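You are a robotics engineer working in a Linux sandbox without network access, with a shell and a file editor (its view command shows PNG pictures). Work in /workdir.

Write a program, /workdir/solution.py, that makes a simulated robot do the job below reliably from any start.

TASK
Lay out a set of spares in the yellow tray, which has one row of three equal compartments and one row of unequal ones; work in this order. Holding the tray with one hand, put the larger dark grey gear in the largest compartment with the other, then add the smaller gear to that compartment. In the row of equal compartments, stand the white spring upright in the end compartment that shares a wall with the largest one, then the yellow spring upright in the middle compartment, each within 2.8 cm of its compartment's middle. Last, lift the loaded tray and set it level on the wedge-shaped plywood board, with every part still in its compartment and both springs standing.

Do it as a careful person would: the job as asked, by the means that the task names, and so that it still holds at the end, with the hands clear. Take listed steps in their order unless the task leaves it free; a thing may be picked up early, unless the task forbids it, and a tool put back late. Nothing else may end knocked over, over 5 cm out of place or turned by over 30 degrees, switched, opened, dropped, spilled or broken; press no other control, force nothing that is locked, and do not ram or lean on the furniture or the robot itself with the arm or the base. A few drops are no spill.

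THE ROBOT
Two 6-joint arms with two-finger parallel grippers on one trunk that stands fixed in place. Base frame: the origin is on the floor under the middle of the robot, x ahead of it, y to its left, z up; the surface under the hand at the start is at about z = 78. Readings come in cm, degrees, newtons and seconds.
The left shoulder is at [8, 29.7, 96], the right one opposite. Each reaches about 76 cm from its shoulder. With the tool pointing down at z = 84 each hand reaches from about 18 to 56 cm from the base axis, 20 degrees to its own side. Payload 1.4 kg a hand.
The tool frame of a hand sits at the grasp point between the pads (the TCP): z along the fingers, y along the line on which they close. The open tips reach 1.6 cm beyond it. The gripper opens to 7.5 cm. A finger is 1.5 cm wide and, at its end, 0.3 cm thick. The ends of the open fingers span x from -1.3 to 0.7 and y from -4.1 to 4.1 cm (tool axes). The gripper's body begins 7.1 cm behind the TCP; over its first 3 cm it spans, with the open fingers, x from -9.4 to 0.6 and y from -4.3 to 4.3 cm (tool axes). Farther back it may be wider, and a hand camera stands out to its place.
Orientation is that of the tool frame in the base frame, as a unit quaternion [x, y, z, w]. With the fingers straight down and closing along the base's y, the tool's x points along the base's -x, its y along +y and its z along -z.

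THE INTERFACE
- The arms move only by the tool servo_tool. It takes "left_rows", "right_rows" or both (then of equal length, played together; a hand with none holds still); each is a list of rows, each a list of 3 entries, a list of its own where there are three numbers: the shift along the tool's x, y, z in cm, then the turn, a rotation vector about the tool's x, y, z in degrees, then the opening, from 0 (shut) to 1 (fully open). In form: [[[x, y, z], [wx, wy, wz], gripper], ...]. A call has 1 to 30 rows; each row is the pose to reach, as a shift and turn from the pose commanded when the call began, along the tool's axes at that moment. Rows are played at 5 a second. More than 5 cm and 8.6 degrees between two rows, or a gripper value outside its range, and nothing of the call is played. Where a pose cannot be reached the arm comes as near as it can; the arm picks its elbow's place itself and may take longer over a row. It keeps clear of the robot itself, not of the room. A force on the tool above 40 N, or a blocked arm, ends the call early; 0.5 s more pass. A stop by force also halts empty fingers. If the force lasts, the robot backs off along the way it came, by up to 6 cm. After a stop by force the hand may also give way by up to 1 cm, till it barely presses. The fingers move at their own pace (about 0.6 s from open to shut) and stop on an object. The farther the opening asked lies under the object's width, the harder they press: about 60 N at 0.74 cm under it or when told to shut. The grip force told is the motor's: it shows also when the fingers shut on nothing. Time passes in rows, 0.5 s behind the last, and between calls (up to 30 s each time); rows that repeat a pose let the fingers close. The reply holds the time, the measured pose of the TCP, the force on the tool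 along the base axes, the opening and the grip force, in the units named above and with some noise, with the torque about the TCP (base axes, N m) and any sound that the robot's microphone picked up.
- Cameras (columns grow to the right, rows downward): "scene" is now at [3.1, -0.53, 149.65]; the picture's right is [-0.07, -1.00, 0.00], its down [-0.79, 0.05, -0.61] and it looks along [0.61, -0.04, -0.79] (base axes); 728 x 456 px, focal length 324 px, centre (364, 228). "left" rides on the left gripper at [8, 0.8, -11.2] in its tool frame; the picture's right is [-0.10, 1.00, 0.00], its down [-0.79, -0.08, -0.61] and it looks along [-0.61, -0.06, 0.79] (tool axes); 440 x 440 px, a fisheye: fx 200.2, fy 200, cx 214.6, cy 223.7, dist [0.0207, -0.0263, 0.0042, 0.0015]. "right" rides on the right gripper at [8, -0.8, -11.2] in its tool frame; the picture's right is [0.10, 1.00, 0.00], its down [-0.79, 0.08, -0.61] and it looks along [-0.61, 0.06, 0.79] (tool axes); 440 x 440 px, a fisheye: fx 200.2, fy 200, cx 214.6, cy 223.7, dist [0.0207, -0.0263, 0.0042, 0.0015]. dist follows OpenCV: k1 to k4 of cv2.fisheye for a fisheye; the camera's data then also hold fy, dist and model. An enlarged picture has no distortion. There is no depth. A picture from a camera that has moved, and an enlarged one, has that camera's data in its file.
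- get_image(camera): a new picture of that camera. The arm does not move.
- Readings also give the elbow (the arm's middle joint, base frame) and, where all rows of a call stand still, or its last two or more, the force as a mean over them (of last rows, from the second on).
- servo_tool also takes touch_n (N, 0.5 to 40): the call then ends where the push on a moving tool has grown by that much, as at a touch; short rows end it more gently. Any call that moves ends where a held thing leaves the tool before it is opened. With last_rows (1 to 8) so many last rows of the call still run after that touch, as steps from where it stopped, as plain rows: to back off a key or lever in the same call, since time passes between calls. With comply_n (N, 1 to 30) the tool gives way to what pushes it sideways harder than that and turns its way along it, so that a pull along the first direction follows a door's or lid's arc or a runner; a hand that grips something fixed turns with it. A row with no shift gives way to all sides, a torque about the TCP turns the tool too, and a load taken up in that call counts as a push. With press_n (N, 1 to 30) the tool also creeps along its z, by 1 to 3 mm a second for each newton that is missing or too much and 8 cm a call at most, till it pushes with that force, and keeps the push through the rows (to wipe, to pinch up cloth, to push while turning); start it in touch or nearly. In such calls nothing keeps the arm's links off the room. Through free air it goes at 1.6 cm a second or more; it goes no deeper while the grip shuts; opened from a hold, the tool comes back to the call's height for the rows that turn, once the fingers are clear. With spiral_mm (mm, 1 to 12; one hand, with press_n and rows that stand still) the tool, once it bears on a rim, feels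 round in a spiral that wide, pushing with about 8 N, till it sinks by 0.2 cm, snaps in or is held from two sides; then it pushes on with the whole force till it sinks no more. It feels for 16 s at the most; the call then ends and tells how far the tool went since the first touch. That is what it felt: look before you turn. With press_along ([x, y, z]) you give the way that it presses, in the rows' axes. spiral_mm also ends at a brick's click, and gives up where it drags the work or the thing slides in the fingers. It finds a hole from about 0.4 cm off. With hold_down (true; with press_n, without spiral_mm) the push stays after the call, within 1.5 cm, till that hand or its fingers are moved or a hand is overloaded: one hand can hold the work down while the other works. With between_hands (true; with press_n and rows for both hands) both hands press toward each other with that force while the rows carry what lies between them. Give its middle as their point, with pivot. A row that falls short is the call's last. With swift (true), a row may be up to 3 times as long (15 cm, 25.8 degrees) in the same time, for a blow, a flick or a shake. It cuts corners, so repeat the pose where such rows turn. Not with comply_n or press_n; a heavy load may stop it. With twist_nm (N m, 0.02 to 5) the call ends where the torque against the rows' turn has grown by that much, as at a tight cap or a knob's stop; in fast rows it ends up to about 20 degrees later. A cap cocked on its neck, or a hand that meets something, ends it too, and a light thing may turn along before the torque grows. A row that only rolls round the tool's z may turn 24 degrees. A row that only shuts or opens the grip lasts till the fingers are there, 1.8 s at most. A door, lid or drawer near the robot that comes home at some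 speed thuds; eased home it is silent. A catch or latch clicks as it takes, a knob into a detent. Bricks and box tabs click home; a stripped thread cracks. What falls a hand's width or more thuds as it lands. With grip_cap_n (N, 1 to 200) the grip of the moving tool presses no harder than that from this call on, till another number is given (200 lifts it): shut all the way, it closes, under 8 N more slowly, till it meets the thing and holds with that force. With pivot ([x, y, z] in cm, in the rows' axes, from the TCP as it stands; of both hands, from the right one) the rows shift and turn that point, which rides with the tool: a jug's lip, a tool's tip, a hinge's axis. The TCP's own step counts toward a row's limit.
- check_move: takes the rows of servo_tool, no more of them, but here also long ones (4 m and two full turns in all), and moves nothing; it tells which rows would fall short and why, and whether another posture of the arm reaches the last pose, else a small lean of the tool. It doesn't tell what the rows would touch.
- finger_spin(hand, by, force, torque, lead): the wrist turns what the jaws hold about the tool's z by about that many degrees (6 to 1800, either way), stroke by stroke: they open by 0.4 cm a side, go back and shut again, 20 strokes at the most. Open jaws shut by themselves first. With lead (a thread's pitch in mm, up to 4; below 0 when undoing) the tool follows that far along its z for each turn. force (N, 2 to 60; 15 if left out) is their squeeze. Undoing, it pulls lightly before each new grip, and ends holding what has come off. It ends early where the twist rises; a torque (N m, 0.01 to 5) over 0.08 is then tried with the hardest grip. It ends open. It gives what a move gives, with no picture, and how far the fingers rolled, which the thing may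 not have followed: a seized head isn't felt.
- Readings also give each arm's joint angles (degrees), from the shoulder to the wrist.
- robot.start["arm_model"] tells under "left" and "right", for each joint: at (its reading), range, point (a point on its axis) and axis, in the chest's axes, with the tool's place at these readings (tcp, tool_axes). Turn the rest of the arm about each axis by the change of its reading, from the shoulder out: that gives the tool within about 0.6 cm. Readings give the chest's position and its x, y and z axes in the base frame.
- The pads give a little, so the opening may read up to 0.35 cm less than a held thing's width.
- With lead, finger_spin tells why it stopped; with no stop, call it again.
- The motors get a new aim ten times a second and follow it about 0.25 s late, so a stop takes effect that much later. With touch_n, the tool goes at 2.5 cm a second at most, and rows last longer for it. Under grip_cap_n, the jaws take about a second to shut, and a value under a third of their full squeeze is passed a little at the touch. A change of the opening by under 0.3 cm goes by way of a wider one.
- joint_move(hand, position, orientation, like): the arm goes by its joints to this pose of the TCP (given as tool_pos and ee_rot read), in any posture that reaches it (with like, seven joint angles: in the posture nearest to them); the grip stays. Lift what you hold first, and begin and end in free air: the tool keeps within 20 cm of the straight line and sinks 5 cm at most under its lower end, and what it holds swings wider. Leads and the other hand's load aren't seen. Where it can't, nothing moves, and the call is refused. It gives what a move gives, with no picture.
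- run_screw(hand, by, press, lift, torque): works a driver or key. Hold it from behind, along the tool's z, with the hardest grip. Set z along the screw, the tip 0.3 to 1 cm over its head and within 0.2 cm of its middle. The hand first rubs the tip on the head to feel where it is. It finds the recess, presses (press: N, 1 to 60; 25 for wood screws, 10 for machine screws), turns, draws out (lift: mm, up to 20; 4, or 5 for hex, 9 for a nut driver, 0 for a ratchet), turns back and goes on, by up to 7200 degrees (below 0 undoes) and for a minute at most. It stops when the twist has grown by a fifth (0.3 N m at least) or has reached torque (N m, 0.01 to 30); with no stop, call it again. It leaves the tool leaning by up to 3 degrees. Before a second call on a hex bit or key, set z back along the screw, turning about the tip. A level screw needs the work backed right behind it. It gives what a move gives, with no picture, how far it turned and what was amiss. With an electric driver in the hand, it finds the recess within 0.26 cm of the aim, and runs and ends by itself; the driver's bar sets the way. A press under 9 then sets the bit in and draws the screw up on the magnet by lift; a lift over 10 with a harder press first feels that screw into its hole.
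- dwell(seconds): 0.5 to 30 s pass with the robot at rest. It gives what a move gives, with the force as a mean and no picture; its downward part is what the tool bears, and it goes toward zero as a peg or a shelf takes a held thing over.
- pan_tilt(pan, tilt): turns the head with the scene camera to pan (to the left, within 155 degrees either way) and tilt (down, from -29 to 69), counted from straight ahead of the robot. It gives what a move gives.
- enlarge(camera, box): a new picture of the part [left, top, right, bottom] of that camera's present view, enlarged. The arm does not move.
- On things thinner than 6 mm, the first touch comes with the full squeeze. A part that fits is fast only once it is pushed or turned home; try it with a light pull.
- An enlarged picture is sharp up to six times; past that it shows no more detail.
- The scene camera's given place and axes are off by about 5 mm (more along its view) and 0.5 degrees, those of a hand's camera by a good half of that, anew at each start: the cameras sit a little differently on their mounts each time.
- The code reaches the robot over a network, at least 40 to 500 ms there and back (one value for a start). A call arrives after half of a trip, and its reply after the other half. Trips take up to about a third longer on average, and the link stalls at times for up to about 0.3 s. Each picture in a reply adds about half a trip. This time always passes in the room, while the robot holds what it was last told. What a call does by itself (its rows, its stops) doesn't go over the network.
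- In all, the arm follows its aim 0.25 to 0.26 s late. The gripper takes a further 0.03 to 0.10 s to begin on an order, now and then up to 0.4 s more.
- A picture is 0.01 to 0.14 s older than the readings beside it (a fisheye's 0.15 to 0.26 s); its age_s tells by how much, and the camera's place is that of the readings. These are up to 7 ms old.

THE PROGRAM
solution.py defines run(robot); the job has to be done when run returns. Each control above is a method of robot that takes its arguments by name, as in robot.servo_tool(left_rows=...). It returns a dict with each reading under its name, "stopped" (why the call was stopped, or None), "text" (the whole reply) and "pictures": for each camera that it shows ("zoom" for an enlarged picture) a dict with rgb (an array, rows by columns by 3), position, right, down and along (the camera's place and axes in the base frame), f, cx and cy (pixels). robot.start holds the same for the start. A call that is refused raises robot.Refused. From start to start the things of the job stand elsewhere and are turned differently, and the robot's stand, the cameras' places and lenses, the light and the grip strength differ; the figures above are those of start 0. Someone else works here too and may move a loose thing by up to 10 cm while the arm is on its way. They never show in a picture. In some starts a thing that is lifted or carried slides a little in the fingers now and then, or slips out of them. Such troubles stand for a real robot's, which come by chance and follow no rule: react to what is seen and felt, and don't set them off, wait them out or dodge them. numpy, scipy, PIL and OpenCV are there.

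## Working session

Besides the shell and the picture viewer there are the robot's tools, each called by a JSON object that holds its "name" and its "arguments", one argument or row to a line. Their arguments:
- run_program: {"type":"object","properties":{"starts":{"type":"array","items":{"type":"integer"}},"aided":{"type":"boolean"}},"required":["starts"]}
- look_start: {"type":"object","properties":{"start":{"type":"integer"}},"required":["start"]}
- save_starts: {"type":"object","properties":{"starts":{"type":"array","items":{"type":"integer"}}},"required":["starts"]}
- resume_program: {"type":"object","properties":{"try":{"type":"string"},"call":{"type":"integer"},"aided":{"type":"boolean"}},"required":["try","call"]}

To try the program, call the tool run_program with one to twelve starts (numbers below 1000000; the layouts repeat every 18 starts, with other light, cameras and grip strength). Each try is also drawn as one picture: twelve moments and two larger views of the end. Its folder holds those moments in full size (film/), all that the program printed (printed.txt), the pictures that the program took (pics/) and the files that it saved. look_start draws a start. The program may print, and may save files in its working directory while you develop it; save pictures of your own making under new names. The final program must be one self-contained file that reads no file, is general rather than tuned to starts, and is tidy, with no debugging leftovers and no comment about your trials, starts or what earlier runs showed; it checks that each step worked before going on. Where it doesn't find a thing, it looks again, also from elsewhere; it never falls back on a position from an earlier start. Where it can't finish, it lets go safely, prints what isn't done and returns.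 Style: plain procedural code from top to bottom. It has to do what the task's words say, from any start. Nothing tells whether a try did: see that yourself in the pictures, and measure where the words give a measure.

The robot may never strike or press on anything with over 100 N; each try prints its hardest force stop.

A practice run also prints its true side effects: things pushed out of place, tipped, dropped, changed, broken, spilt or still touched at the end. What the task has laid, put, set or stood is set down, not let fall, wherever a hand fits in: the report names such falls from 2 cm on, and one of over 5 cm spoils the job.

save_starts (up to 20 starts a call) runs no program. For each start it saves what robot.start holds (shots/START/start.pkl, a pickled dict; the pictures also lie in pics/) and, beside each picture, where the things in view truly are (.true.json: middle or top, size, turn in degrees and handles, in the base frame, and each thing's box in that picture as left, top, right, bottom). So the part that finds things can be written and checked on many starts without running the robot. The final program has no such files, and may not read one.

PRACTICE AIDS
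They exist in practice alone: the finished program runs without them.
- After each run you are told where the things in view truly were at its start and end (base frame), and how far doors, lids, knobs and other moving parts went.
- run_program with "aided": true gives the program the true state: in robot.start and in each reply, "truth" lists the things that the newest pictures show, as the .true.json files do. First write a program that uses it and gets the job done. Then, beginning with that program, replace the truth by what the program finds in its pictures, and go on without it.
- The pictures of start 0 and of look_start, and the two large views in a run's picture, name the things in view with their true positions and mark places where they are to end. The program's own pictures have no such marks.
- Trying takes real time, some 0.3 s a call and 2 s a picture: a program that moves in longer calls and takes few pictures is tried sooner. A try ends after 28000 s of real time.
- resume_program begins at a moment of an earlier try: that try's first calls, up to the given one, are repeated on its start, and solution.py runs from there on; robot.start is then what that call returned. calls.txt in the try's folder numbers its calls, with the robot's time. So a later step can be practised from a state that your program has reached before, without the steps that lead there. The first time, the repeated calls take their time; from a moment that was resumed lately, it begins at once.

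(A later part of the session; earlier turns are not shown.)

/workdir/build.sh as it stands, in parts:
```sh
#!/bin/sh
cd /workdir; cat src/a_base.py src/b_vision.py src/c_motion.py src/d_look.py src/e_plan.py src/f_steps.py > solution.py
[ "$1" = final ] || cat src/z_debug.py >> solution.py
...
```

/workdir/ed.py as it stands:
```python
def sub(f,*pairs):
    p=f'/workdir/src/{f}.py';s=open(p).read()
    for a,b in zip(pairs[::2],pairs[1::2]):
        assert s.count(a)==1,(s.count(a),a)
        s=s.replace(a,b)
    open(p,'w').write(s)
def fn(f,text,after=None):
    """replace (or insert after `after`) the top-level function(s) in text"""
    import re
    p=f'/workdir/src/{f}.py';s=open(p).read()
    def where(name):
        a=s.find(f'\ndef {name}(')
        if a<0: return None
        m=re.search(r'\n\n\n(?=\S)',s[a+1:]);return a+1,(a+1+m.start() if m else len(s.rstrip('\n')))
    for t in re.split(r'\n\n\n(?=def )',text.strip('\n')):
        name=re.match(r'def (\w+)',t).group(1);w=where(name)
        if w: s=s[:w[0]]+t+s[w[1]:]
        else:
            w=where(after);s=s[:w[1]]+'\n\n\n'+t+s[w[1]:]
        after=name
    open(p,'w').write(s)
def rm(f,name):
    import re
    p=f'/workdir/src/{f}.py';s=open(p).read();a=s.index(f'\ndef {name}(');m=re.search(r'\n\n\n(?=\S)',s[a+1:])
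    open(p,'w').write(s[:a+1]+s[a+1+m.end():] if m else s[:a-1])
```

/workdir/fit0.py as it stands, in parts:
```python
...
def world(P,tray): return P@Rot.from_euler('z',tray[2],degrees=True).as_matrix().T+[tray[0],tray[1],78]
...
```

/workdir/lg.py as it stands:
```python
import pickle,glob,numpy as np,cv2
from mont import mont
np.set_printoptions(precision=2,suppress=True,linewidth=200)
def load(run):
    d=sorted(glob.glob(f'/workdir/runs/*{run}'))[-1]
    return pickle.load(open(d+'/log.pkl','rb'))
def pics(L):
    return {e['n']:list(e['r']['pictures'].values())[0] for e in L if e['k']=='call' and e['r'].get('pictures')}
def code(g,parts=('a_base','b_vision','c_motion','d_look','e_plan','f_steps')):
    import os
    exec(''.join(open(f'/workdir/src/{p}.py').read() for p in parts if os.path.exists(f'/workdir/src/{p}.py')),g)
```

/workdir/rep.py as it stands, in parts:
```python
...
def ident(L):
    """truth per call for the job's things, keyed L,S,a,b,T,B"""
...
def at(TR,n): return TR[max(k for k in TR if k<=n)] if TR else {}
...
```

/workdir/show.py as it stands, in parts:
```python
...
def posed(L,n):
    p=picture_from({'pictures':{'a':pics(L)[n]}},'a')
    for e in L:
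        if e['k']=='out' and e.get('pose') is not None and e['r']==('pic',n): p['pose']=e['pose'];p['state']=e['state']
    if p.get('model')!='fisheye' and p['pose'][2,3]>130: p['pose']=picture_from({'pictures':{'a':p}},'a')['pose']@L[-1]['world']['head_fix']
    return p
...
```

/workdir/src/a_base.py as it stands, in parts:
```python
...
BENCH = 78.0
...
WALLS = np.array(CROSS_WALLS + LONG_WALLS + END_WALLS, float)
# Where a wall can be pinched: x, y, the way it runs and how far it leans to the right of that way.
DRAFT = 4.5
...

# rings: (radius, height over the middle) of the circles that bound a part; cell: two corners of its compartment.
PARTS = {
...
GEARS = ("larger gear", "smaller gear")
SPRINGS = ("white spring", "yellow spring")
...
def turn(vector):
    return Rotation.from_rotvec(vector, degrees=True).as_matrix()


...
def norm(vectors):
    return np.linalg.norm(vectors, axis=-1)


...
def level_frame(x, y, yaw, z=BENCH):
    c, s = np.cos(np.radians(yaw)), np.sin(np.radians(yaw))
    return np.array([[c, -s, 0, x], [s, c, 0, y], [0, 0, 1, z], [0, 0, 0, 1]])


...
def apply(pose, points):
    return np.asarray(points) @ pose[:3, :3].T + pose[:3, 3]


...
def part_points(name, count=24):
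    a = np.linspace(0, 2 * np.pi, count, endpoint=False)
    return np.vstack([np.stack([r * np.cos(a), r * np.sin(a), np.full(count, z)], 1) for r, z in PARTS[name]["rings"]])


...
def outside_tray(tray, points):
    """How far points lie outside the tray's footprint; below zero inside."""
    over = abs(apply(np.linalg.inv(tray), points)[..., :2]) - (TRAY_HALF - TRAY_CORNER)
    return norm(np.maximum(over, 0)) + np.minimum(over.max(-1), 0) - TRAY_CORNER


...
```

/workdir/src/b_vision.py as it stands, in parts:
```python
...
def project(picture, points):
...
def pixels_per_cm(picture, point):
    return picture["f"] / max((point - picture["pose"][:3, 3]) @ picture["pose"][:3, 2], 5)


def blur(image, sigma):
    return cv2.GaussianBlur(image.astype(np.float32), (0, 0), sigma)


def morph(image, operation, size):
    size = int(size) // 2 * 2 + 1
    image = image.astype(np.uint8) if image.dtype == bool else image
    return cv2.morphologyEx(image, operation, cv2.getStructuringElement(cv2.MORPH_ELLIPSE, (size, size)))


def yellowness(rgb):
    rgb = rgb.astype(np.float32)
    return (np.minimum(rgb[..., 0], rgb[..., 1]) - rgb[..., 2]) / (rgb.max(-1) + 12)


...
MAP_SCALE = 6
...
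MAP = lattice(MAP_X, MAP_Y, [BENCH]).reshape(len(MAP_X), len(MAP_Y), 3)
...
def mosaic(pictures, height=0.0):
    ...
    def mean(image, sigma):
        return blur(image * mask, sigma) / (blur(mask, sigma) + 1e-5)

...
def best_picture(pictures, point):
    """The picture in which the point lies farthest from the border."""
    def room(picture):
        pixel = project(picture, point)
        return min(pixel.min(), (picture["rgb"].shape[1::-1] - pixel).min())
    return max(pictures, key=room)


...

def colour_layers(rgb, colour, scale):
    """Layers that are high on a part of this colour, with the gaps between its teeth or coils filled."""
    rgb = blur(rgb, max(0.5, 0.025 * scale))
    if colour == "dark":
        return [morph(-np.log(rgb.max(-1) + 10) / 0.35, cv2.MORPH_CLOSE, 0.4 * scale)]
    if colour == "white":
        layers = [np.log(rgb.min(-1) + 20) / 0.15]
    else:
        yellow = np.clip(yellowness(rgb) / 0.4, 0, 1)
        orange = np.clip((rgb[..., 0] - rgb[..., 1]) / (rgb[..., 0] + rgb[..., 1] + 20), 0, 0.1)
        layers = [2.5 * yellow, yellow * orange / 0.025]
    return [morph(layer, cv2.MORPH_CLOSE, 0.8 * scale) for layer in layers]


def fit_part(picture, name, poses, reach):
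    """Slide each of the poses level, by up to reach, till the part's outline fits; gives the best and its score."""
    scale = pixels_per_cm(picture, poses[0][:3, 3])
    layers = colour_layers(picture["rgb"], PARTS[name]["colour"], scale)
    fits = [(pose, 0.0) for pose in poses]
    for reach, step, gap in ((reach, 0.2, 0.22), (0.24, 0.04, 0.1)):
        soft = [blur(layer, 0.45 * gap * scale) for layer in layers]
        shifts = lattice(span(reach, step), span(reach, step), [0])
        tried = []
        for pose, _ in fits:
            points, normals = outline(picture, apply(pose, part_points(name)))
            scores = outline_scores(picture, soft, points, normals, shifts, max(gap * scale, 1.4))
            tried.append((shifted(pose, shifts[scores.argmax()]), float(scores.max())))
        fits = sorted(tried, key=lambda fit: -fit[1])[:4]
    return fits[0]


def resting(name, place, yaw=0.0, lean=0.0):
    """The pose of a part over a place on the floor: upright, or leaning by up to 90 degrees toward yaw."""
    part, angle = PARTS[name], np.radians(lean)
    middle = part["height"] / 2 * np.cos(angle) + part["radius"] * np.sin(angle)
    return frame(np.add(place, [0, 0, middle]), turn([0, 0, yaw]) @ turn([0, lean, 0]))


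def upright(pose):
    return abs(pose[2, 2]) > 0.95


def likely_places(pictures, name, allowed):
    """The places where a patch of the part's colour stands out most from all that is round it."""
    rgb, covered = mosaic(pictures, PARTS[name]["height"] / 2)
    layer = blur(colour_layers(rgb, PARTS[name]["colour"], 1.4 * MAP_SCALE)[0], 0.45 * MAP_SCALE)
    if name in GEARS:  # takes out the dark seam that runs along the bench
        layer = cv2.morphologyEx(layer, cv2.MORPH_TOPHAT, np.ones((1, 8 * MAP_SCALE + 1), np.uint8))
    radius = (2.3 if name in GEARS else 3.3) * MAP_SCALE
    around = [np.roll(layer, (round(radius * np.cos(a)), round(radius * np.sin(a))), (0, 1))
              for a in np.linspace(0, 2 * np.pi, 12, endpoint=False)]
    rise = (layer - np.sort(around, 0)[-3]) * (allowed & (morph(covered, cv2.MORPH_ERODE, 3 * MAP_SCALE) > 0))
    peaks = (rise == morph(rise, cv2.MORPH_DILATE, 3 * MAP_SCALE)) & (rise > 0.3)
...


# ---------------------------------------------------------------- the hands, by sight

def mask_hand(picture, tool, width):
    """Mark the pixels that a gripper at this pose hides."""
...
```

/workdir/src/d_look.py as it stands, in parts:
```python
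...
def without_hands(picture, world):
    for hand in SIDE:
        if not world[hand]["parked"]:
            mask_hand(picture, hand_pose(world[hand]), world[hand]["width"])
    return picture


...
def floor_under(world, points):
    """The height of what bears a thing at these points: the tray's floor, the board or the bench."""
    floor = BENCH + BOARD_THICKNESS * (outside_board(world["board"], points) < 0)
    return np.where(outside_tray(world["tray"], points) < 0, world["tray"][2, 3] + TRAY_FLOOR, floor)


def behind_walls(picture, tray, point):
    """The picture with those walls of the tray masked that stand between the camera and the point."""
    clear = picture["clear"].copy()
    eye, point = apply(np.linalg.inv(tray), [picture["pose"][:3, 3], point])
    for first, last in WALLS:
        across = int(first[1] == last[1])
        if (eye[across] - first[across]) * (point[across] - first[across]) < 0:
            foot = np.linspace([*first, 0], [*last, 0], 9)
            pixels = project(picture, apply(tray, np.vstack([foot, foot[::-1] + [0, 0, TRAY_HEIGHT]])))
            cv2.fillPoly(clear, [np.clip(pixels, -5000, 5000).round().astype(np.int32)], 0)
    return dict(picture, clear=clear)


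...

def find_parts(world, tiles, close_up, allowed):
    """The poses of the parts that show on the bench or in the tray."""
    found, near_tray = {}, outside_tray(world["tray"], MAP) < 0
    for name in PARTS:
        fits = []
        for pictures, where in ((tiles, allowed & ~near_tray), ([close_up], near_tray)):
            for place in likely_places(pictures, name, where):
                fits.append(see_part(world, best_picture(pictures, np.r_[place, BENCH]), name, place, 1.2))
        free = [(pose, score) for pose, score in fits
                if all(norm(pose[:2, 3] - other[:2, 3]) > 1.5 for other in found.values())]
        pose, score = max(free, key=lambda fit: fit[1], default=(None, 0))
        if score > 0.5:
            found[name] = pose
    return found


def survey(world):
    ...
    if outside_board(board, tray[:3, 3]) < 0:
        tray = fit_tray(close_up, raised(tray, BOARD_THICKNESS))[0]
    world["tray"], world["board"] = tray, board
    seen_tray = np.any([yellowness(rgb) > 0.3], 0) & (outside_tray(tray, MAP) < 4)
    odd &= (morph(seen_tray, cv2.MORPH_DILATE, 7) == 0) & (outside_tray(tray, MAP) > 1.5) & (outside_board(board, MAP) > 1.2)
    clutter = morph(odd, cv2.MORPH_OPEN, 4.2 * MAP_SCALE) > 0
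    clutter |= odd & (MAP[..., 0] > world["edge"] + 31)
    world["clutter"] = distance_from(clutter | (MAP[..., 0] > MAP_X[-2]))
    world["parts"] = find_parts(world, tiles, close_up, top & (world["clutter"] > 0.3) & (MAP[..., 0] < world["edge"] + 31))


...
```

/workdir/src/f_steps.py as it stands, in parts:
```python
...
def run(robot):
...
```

View /workdir/v/a.png

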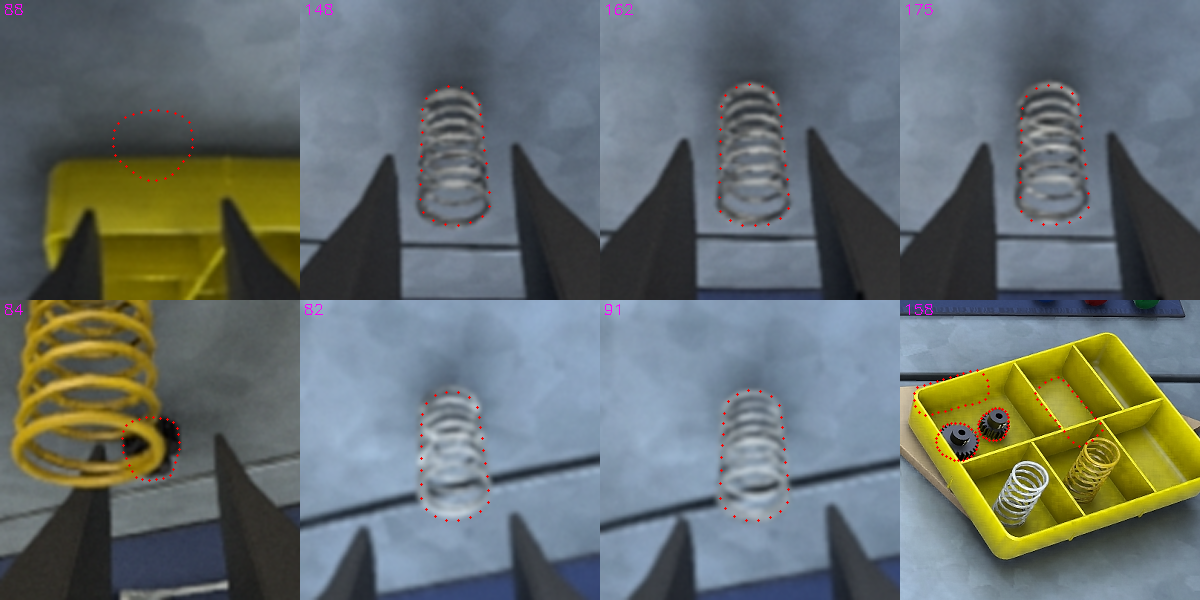

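```bash
cd /workdir && python3 - <<'E'
from ed import *
rm('b_vision','colour_layers')
sub('b_vision','def fit_part(','''def part_layers(rgb, name, scale):
    """Layers that are high on this part: the dark of a gear, or the stripes and the colour of a spring's coils."""
    rgb = blur(rgb, max(0.6, 0.03 * scale))
    if name in GEARS:
        return [morph(-np.log(rgb.max(-1) + 10) / 0.35, cv2.MORPH_CLOSE, 0.4 * scale)]
    light = np.log(rgb[..., 1] + 15)
    stripes = morph(light, cv2.MORPH_CLOSE, 0.7 * scale) - morph(light, cv2.MORPH_OPEN, 0.7 * scale)
    stripes = morph(morph(np.log(stripes + 0.06) / 0.55, cv2.MORPH_CLOSE, 0.3 * scale), cv2.MORPH_OPEN, 0.2 * scale)
    colour = np.log(rgb.min(-1) + 30) / 0.25 if name == "white spring" else np.clip(yellowness(rgb), 0, 0.4) / 0.16
    return [stripes, morph(colour, cv2.MORPH_CLOSE, 0.8 * scale)]


def cropped(picture, point, reach):
    middle = project(picture, point)
    half, size = reach * pixels_per_cm(picture, point), np.array(picture["rgb"].shape[1::-1])
    (x0, y0), (x1, y1) = np.clip(middle - half, 0, size - 8).astype(int), np.clip(middle + half, 8, size).astype(int)
    return dict(picture, rgb=picture["rgb"][y0:y1, x0:x1], clear=picture["clear"][y0:y1, x0:x1].copy(),
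                cx=picture["cx"] - x0, cy=picture["cy"] - y0)


def covered_by(picture, points):
    """The pixels that a convex body covers."""
    hull = cv2.convexHull(np.clip(project(picture, points), -5000, 5000).round().astype(np.int32))
    return cv2.fillConvexPoly(np.zeros_like(picture["clear"]), hull, 1) > 0


def spring_seen(picture, pose):
    """Which of the springs the colours at this pose speak for."""
    inside = covered_by(picture, apply(pose, part_points(SPRINGS[0])))
    around = (morph(inside, cv2.MORPH_DILATE, 1.6 * pixels_per_cm(picture, pose[:3, 3])) > 0) & ~inside
    yellow, shown = yellowness(picture["rgb"]) > 0.3, picture["clear"] > 0
    within, without = ((yellow & shown & where).sum() / max((shown & where).sum(), 1) for where in (inside, around))
    return SPRINGS[int(within > 0.15 + 0.62 * without)]


def fit_part(''',
'layers = colour_layers(picture["rgb"], PARTS[name]["colour"], scale)','layers = part_layers(picture["rgb"], name, scale)',
'''    return picture["f"] / max((point - picture["pose"][:3, 3]) @ picture["pose"][:3, 2], 5)''',
'''    ray = point - picture["pose"][:3, 3]
    return picture["f"] / max(norm(ray) if picture.get("model") == "fisheye" else ray @ picture["pose"][:3, 2], 5)''')
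fn('b_vision','''
def likely_places(pictures, name, allowed):
    """The places on the bench where a patch that looks like the part stands out most from all that is round it."""
    def as_layer(picture):
        scale = picture["f"] * -picture["pose"][2, 2] / (picture["pose"][2, 3] - BENCH)
        return dict(picture, rgb=np.dstack(3 * [sum(part_layers(picture["rgb"], name, scale))]))

    layer, covered = mosaic(map(as_layer, pictures), PARTS[name]["height"] / 2)
    layer = blur(layer[..., 0], 0.45 * MAP_SCALE)
    layer = cv2.morphologyEx(layer, cv2.MORPH_TOPHAT, np.ones((1, 8 * MAP_SCALE + 1), np.uint8))  # drops the seam
    radius = (2.3 if name in GEARS else 3.3) * MAP_SCALE
    around = [np.roll(layer, (round(radius * np.cos(a)), round(radius * np.sin(a))), (0, 1))
              for a in np.linspace(0, 2 * np.pi, 12, endpoint=False)]
    rise = (layer - np.sort(around, 0)[-4]) * (allowed & (morph(covered, cv2.MORPH_ERODE, 3 * MAP_SCALE) > 0))
    peaks = (rise == morph(rise, cv2.MORPH_DILATE, 3 * MAP_SCALE)) & (rise > 0.3)
    return MAP[peaks][np.argsort(-rise[peaks])[:8], :2]
''')
fn('d_look','''
def clear_view(world, picture, name, point, reach):
    """The picture round a point, with the walls and the other parts that stand before it masked."""
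    picture, tray = cropped(picture, point, reach), world["tray"]
    camera = picture["pose"][:3, 3]
    eye, behind = apply(np.linalg.inv(tray), [camera, point])
    for first, last in WALLS:
        across = int(first[1] == last[1])
        if (eye[across] - first[across]) * (behind[across] - first[across]) < 0:
            foot = np.linspace([*first, 0], [*last, 0], 9)
            pixels = project(picture, apply(tray, np.vstack([foot, foot[::-1] + [0, 0, TRAY_HEIGHT]])))
            cv2.fillPoly(picture["clear"], [np.clip(pixels, -5000, 5000).round().astype(np.int32)], 0)
    for other, pose in world["parts"].items():
        if other != name and norm(pose[:2, 3] - camera[:2]) < norm(point[:2] - camera[:2]):
            picture["clear"][covered_by(picture, apply(pose, part_points(other)))] = 0
    return picture


def see_part(world, picture, name, near, reach):
    """The pose in which a part best fits the picture within reach of a point, and the score."""
    place = np.r_[near[:2], floor_under(world, np.r_[near[:2], BENCH])]
    picture = clear_view(world, picture, name, resting(name, place)[:3, 3], 1.4 * reach + 4)
    pose, score = fit_part(picture, name, [resting(name, place)], reach)
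    if name in GEARS:
        return pose, score
    if 0.25 < score < 0.85:
        leans = (40, 90) if outside_tray(world["tray"], place) < 2 else (90,)
        poses = [resting(name, place, yaw, lean) for lean in leans for yaw in range(0, 180 if lean == 90 else 360, 12)]
        fallen, fallen_score = fit_part(picture, name, poses, reach + 0.6)
        if fallen_score > score + 0.12:
            pose, score = fallen, fallen_score
    return pose, score * (spring_seen(picture, pose) == name)


def find_parts(world, tiles, close_up, allowed):
    """Find the parts that show on the bench or in the tray."""
    found = world["parts"] = {}
    cells = apply(world["tray"], np.pad(CELLS.mean(1), ((0, 0), (0, 1))))
    for name in SPRINGS + GEARS:
        fits = [see_part(world, close_up, name, cell, 2.8) for cell in cells]
        for place in likely_places(tiles, name, allowed & (outside_tray(world["tray"], MAP) > 0.3)):
            fits.append(see_part(world, best_picture(tiles, np.r_[place, BENCH]), name, place, 1.2))
        free = [(pose, score) for pose, score in fits
                if all(norm(pose[:2, 3] - other[:2, 3]) > 1.5 for other in found.values())]
        pose, score = max(free, key=lambda fit: fit[1], default=(None, 0))
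        if score > 0.5:
            found[name] = pose
''',after='behind_walls')
rm('d_look','behind_walls')
sub('d_look','world["parts"] = find_parts(','find_parts(')
s=open('src/a_base.py').read()
a=s.index('# rings:');b=s.index('GEARS =')
s=s[:a]+'''# rings: (radius, height over the middle) of the circles that bound a part; cell: its compartment.
SPRING = dict(radius=1.05, height=4.5, rings=((1.05, -2.25), (1.05, 2.25)))
PARTS = {
    "larger gear": dict(radius=1.33, height=1.5, rings=((1.33, -0.75), (1.33, -0.1), (0.65, 0.75)), cell=CELLS[0]),
    "smaller gear": dict(radius=0.94, height=1.5, rings=((0.94, -0.75), (0.94, -0.1), (0.65, 0.75)), cell=CELLS[0]),
    "white spring": dict(SPRING, cell=CELLS[3]),
    "yellow spring": dict(SPRING, cell=CELLS[4]),
}
'''+s[b:]
s=s.replace("# Where a wall","""CELLS = np.array([((x0, -6.2), (x1, -0.1)) for x0, x1 in ((0.2, 7.8), (-4.5, 0.0), (-7.8, -4.7))]
                 + [((x0, 0.1), (x1, 6.2)) for x0, x1 in ((2.7, 7.8), (-2.5, 2.5), (-7.8, -2.7))])
# Where a wall""")
open('src/a_base.py','w').write(s)
E
cat > tp.py <<'E'
"""re-run part perception on logged pictures: python3 tp.py run..."""
from rep import *
from show import posed
import time,collections
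R=collections.defaultdict(list);rng=np.random.default_rng(0)
for run_ in sys.argv[1:]:
    L=load(run_);TR=ident(L);W=L[-1]['world'];P=pics(L);off=None;seen=set()
    for i,e in enumerate(L):
        if e['k']=='out' and e['name']=='survey' and off is None:
            t=at(TR,e['n']);off=e['state']['tray']@np.linalg.inv(level_frame(*t['T']['centre'][:2],t['T']['yaw']))
            key={n:min('LSab',key=lambda k:norm(t[k]['centre']-p[:3,3])) for n,p in e['state']['parts'].items()}
    def true(n,k): return apply(off,at(TR,k)[key[n]]['centre'])
    for i,e in enumerate(L):
        if e['k']=='in' and e['name']=='see_part' and P[e['a'][1][1]].get('model')=='fisheye':
            w=dict(W,**e['state']);p=without_hands(posed(L,e['a'][1][1]),w);n=e['a'][2]
            pose,sc=see_part(w,p,n,*e['a'][3:]);there=norm(true(n,e['n'])[:2]-e['a'][3][:2])<2
            R['hand',n,bool(there)].append(f"{sc*100:.0f}"+('' if upright(pose) else 'F')+(f"[{run_[-2:]}:{e['n']}]" if there and (sc<.5 or not upright(pose)) else ''))
            q=e['a'][3]+turn([0,0,rng.uniform(0,360)])[:,0]*4.5
            if all(norm(true(m,e['n'])[:2]-q[:2])>4 for m in key): R['hand',n,False].append(f"{see_part(w,p,n,q,1)[1]*100:.0f}")
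        if e['k']=='in' and e['name']=='find_parts':
            sig=str([at(TR,e['n'])[k]['centre'] for k in 'Sab'])
            if sig in seen: continue
            seen.add(sig)
            w=dict(W,**e['state']);tiles=[posed(L,a[1]) for a in e['a'][1]];cl=posed(L,e['a'][2][1]);fits=[];sp=see_part
            def spy(w,p,n,*a): r=sp(w,p,n,*a);fits.append((n,*r));return r
            g=find_parts.__globals__;g['see_part']=spy;t0=time.time()
            find_parts(w,tiles,cl,(MAP[...,0]>w['edge']+.5)&(w['clutter']>.3)&(MAP[...,0]<w['edge']+31));g['see_part']=sp
            o=[]
            for n in PARTS:
                ok=[f for f in fits if f[0]==n and norm(f[1][:2,3]-true(n,e['n'])[:2])<1.2];no=[f[2] for f in fits if f[0]==n and norm(f[1][:2,3]-true(n,e['n'])[:2])>3]
                good=n in w['parts'] and norm(w['parts'][n][:2,3]-true(n,e['n'])[:2])<1.2 and upright(w['parts'][n])==(n in GEARS or not 15<at(TR,e['n'])[key[n]]['tilt']<165)
                o.append(f"{n[0].upper()}{max([f[2] for f in ok],default=0)*100:.0f}/{max(no,default=0)*100:.0f}"+('' if good else '!!'))
            print(run_,e['n'],*o,f'{time.time()-t0:.0f}s')
for k in sorted(R): print(*k,*(sorted(R[k],key=lambda s:int(re.match(r'-?\d+',s)[0]),reverse=not k[2])[:14]),[x for x in R[k] if 'F' in x and k[2]][:6])
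E
python3 tp.py 009_start0 009_start3 009_start16
```

```text
009_start0 9 L81/45 S94/48 W89/89 Y96/82 4s
009_start0 156 L85/39 S84/48 W88/79 Y96/70 4s
009_start3 8 L94/46 S94/70 W90/83 Y93/78 4s
009_start16 8 L86/43 S81/58 W86/50 Y96/77 4s
009_start16 88 L86/54 S81/75 W86/69 Y96/76 4s
009_start16 158 L53/54!! S91/76 W0/95!! Y0/75!! 4s
hand larger gear False 27 23 20 11 11 11 11 8 7 6 5 5 4 4 []
hand larger gear True 69 69 70 75 77 77 81 83 83 83 83 91 92 92 []
hand smaller gear False 23 14 13 10 9 8 7 7 6 6 6 6 5 4 []
hand smaller gear True 64 76 77 81 83 84 84 85 87 89 89 89 89 90 []
hand white spring False 46 28 28 20 18 16 16 13 13 11 []
hand white spring True 50 52 54 59 62 64 65 66 70 72 94 []
hand yellow spring False 59 54 0 []
hand yellow spring True 54 83 90 []
```

```bash
cd /workdir && ls && wc -l src/*.py && cat src/a_base.py
```

```text
an1.py
build.sh
ed.py
fit0.py
fr.py
hh.py
hh2.py
kin.py
lg.py
mont.py
off.py
offall.sh
pics
reg0.py
rep.py
runs
shots
show.py
solution.py
src
start0
tab.py
tp.py
tv.py
tv2.py
tv3.py
tv4.py
tv5.py
util.py
v
  183 src/a_base.py
  442 src/b_vision.py
  163 src/c_motion.py
  167 src/d_look.py
  277 src/e_plan.py
  266 src/f_steps.py
  124 src/probe.py
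   23 src/probe2.py
   63 src/z_debug.py
 1708 total
"""Lay out two gears and two springs in the yellow tray and set the tray on the plywood board.

The head camera maps the bench from above. Each hand camera is matched to the mottled pattern of that map,
which tells where the fingers truly are. Lengths are in cm, angles in degrees, poses are 4 x 4 matrices.
"""
import cv2
import numpy as np
from scipy import ndimage
from scipy.optimize import least_squares
from scipy.spatial.distance import cdist
from scipy.spatial.transform import Rotation

BENCH = 78.0
SIDE = {"left": 1, "right": -1}
FULL_OPEN = 7.5
JOINT_LAG = np.array([0.22, 0.55, 0.6, 0.5, 0.25, 0.33])
LEAST_ELBOW_BEND = 33.0
ROW_LIMITS = np.array([4.8, 8.3])
HOVER, TRAY_LIFT, TRAVEL_HEIGHT, PARK_HEIGHT = 3.7, 2.2, 9.0, 20.0
PART_GRIP, PINCH_OPENING = 20, 2.0

# The tray's frame: x along its length toward the largest compartment, y toward the equal row, z up from its foot.
TRAY_HALF = np.array([8.0, 6.4])
TRAY_HEIGHT, TRAY_FLOOR, TRAY_CORNER, TRAY_TAPER = 3.1, 0.35, 0.8, 0.25
CROSS_WALLS = [((2.6, 0), (2.6, 6.3)), ((-2.6, 0), (-2.6, 6.3)), ((0.1, -6.3), (0.1, 0)), ((-4.6, -6.3), (-4.6, 0))]
LONG_WALLS = [((-7.9, y), (7.9, y)) for y in (-6.3, 0, 6.3)]
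END_WALLS = [((x, -6.3), (x, 6.3)) for x in (-7.9, 7.9)]
WALLS = np.array(CROSS_WALLS + LONG_WALLS + END_WALLS, float)
CELLS = np.array([((x0, -6.2), (x1, -0.1)) for x0, x1 in ((0.2, 7.8), (-4.5, 0.0), (-7.8, -4.7))]
                 + [((x0, 0.1), (x1, 6.2)) for x0, x1 in ((2.7, 7.8), (-2.5, 2.5), (-7.8, -2.7))])
# Where a wall can be pinched: x, y, the way it runs and how far it leans to the right of that way.
DRAFT = 4.5
PINCH_PLACES = ([(x, 6.15, 180, DRAFT) for x in (-5.1, 0, 5.1)] + [(x, -6.15, 0, DRAFT) for x in (-2.25, 2.6, 5.2)]
                + [(side * 7.75, y, side * 90, DRAFT) for side in (-1, 1) for y in (-3.1, 3.1)]
                + [(x, (y0 + y1) / 2, 90, 0) for (x, y0), (_, y1) in CROSS_WALLS] + [(5.1, 0, 0, 0)])
PINCH_HEIGHT = 1.3
LOADED_MIDDLE = np.array([1.8, -1.0, 0.0])
BOARD_THICKNESS = 0.8
CLUTTER_HEIGHT, FREE_DEPTH = 3.0, 41.0
TIP_BOX = [140, 160, 290, 310]
ARM_GAP, TRAY_MOVE_COST, ROUNDS = 0.8, 0.4, 6

# rings: (radius, height over the middle) of the circles that bound a part; cell: its compartment.
SPRING = dict(radius=1.05, height=4.5, rings=((1.05, -2.25), (1.05, 2.25)))
PARTS = {
    "larger gear": dict(radius=1.33, height=1.5, rings=((1.33, -0.75), (1.33, -0.1), (0.65, 0.75)), cell=CELLS[0]),
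    "smaller gear": dict(radius=0.94, height=1.5, rings=((0.94, -0.75), (0.94, -0.1), (0.65, 0.75)), cell=CELLS[0]),
    "white spring": dict(SPRING, cell=CELLS[3]),
    "yellow spring": dict(SPRING, cell=CELLS[4]),
}
GEARS = ("larger gear", "smaller gear")
SPRINGS = ("white spring", "yellow spring")

# A finger in the tool's axes: z, x of its slanted edge, x of its straight edge, thickness.
FINGER = np.array([(1.6, -0.6, 0.6, 0.3), (0.0, -1.6, 0.6, 0.6), (-2.0, -3.4, 0.6, 1.3),
                   (-4.2, -5.4, 0.6, 1.9), (-5.8, -9.4, 0.6, 2.3)])
# Balls (x, y, z, radius) round a hand, in the tool's axes, and round the wrist, in those of the arm's last link.
HAND_BALLS = np.array([(-0.5, 0, -0.5, 2.2), (-2, 0, -4, 3), (-7, 3, -8, 2.7), (-7, -3, -8, 2.7), (-2.3, 2.3, -8, 2.7),
                       (-2.3, -2.3, -8, 2.7), (-4.4, 0, -12.5, 3.6), (8.6, 0, -12, 2), (3.5, 0, -12, 1.5)])
WRIST_BALLS = np.array([(0, 0, 0, 4.2), (-5.3, 0, 0, 4.2), (0, 0, -7.4, 5.8), (3.5, 0, -10, 4.6), (9, 0, -14, 4.2)])


class Mishap(Exception):
    """A step went wrong; it may work after another look."""


# ---------------------------------------------------------------- geometry

def turn(vector):
    return Rotation.from_rotvec(vector, degrees=True).as_matrix()


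def turn_vector(matrix):
    return Rotation.from_matrix(matrix).as_rotvec(degrees=True)


def wrap(angle):
    return (angle + 180) % 360 - 180


def norm(vectors):
    return np.linalg.norm(vectors, axis=-1)


def frame(position, rotation=np.eye(3)):
    pose = np.eye(4)
    pose[:3, :3], pose[:3, 3] = rotation, position
    return pose


def level_frame(x, y, yaw, z=BENCH):
    c, s = np.cos(np.radians(yaw)), np.sin(np.radians(yaw))
    return np.array([[c, -s, 0, x], [s, c, 0, y], [0, 0, 1, z], [0, 0, 0, 1]])


def yaw_of(pose):
    return np.degrees(np.arctan2(-pose[0, 1], pose[1, 1]))


def apply(pose, points):
    return np.asarray(points) @ pose[:3, :3].T + pose[:3, 3]


def apply_each(poses, points):
    return points @ np.swapaxes(poses[..., :3, :3], -1, -2) + poses[..., None, :3, 3]


def shifted(pose, by):
    return frame(by) @ pose


def raised(pose, by):
    return shifted(pose, [0, 0, by])


def nudge(change, pivot):
    """The rigid motion that turns by change[3:] about the pivot and then shifts by change[:3]."""
    rotation = turn(change[3:])
    return frame(pivot + change[:3] - rotation @ pivot, rotation)


def between(start, end, shares):
    poses = np.tile(np.eye(4), (len(shares), 1, 1))
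    poses[:, :3, :3] = start[:3, :3] @ turn(np.outer(shares, turn_vector(start[:3, :3].T @ end[:3, :3])))
    poses[:, :3, 3] = start[:3, 3] + np.outer(shares, end[:3, 3] - start[:3, 3])
    return poses


def apart(first, second):
    """The distance and the angle between two poses."""
    return norm(first[:3, 3] - second[:3, 3]), norm(turn_vector(first[:3, :3].T @ second[:3, :3]))


def close_to(first, second, distance, angle):
    return all(np.array(apart(first, second)) < (distance, angle))


def lattice(*axes):
    return np.stack(np.meshgrid(*axes, indexing="ij"), -1).reshape(-1, len(axes))


def span(reach, step):
    count = int(round(reach / step))
    return np.arange(-count, count + 1) * step


def part_points(name, count=24):
    a = np.linspace(0, 2 * np.pi, count, endpoint=False)
    return np.vstack([np.stack([r * np.cos(a), r * np.sin(a), np.full(count, z)], 1) for r, z in PARTS[name]["rings"]])


def finger_corners(width, side, sections=FINGER):
    return np.array([(x, side * (width / 2 + t), z) for z, x0, x1, thick in sections
                     for x in (x0, x1) for t in (0, thick)])


def tray_rim(step):
    """Points round the tray's foot, with their outward normals."""
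    inner = TRAY_HALF - TRAY_CORNER
    points, normals = [], []
    for axis in (0, 1):
        for side in (-1, 1):
            for along in np.linspace(-inner[1 - axis], inner[1 - axis], int(2 * inner[1 - axis] / step) + 1):
                points.append(np.roll([side * TRAY_HALF[axis], along], axis))
                normals.append(np.roll([side, 0.0], axis))
    for corner in lattice((-1, 1), (-1, 1)):
        normals.append(corner / np.sqrt(2))
        points.append(corner * inner + TRAY_CORNER * normals[-1])
    return np.pad(points, ((0, 0), (0, 1))), np.pad(normals, ((0, 0), (0, 1)))


def outside_tray(tray, points):
    """How far points lie outside the tray's footprint; below zero inside."""
    over = abs(apply(np.linalg.inv(tray), points)[..., :2]) - (TRAY_HALF - TRAY_CORNER)
    return norm(np.maximum(over, 0)) + np.minimum(over.max(-1), 0) - TRAY_CORNER


def outside_board(corners, points):
    """How far points lie outside the board's outline; below zero inside."""
    sides = np.roll(corners, -1, 0) - corners
    normals = sides[:, ::-1] * [1, -1] / norm(sides)[:, None]
    normals *= np.sign(((corners - corners.mean(0)) * normals).sum(1, keepdims=True))
    return (points[..., :2] @ normals.T - (corners * normals).sum(1)).max(-1)
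```

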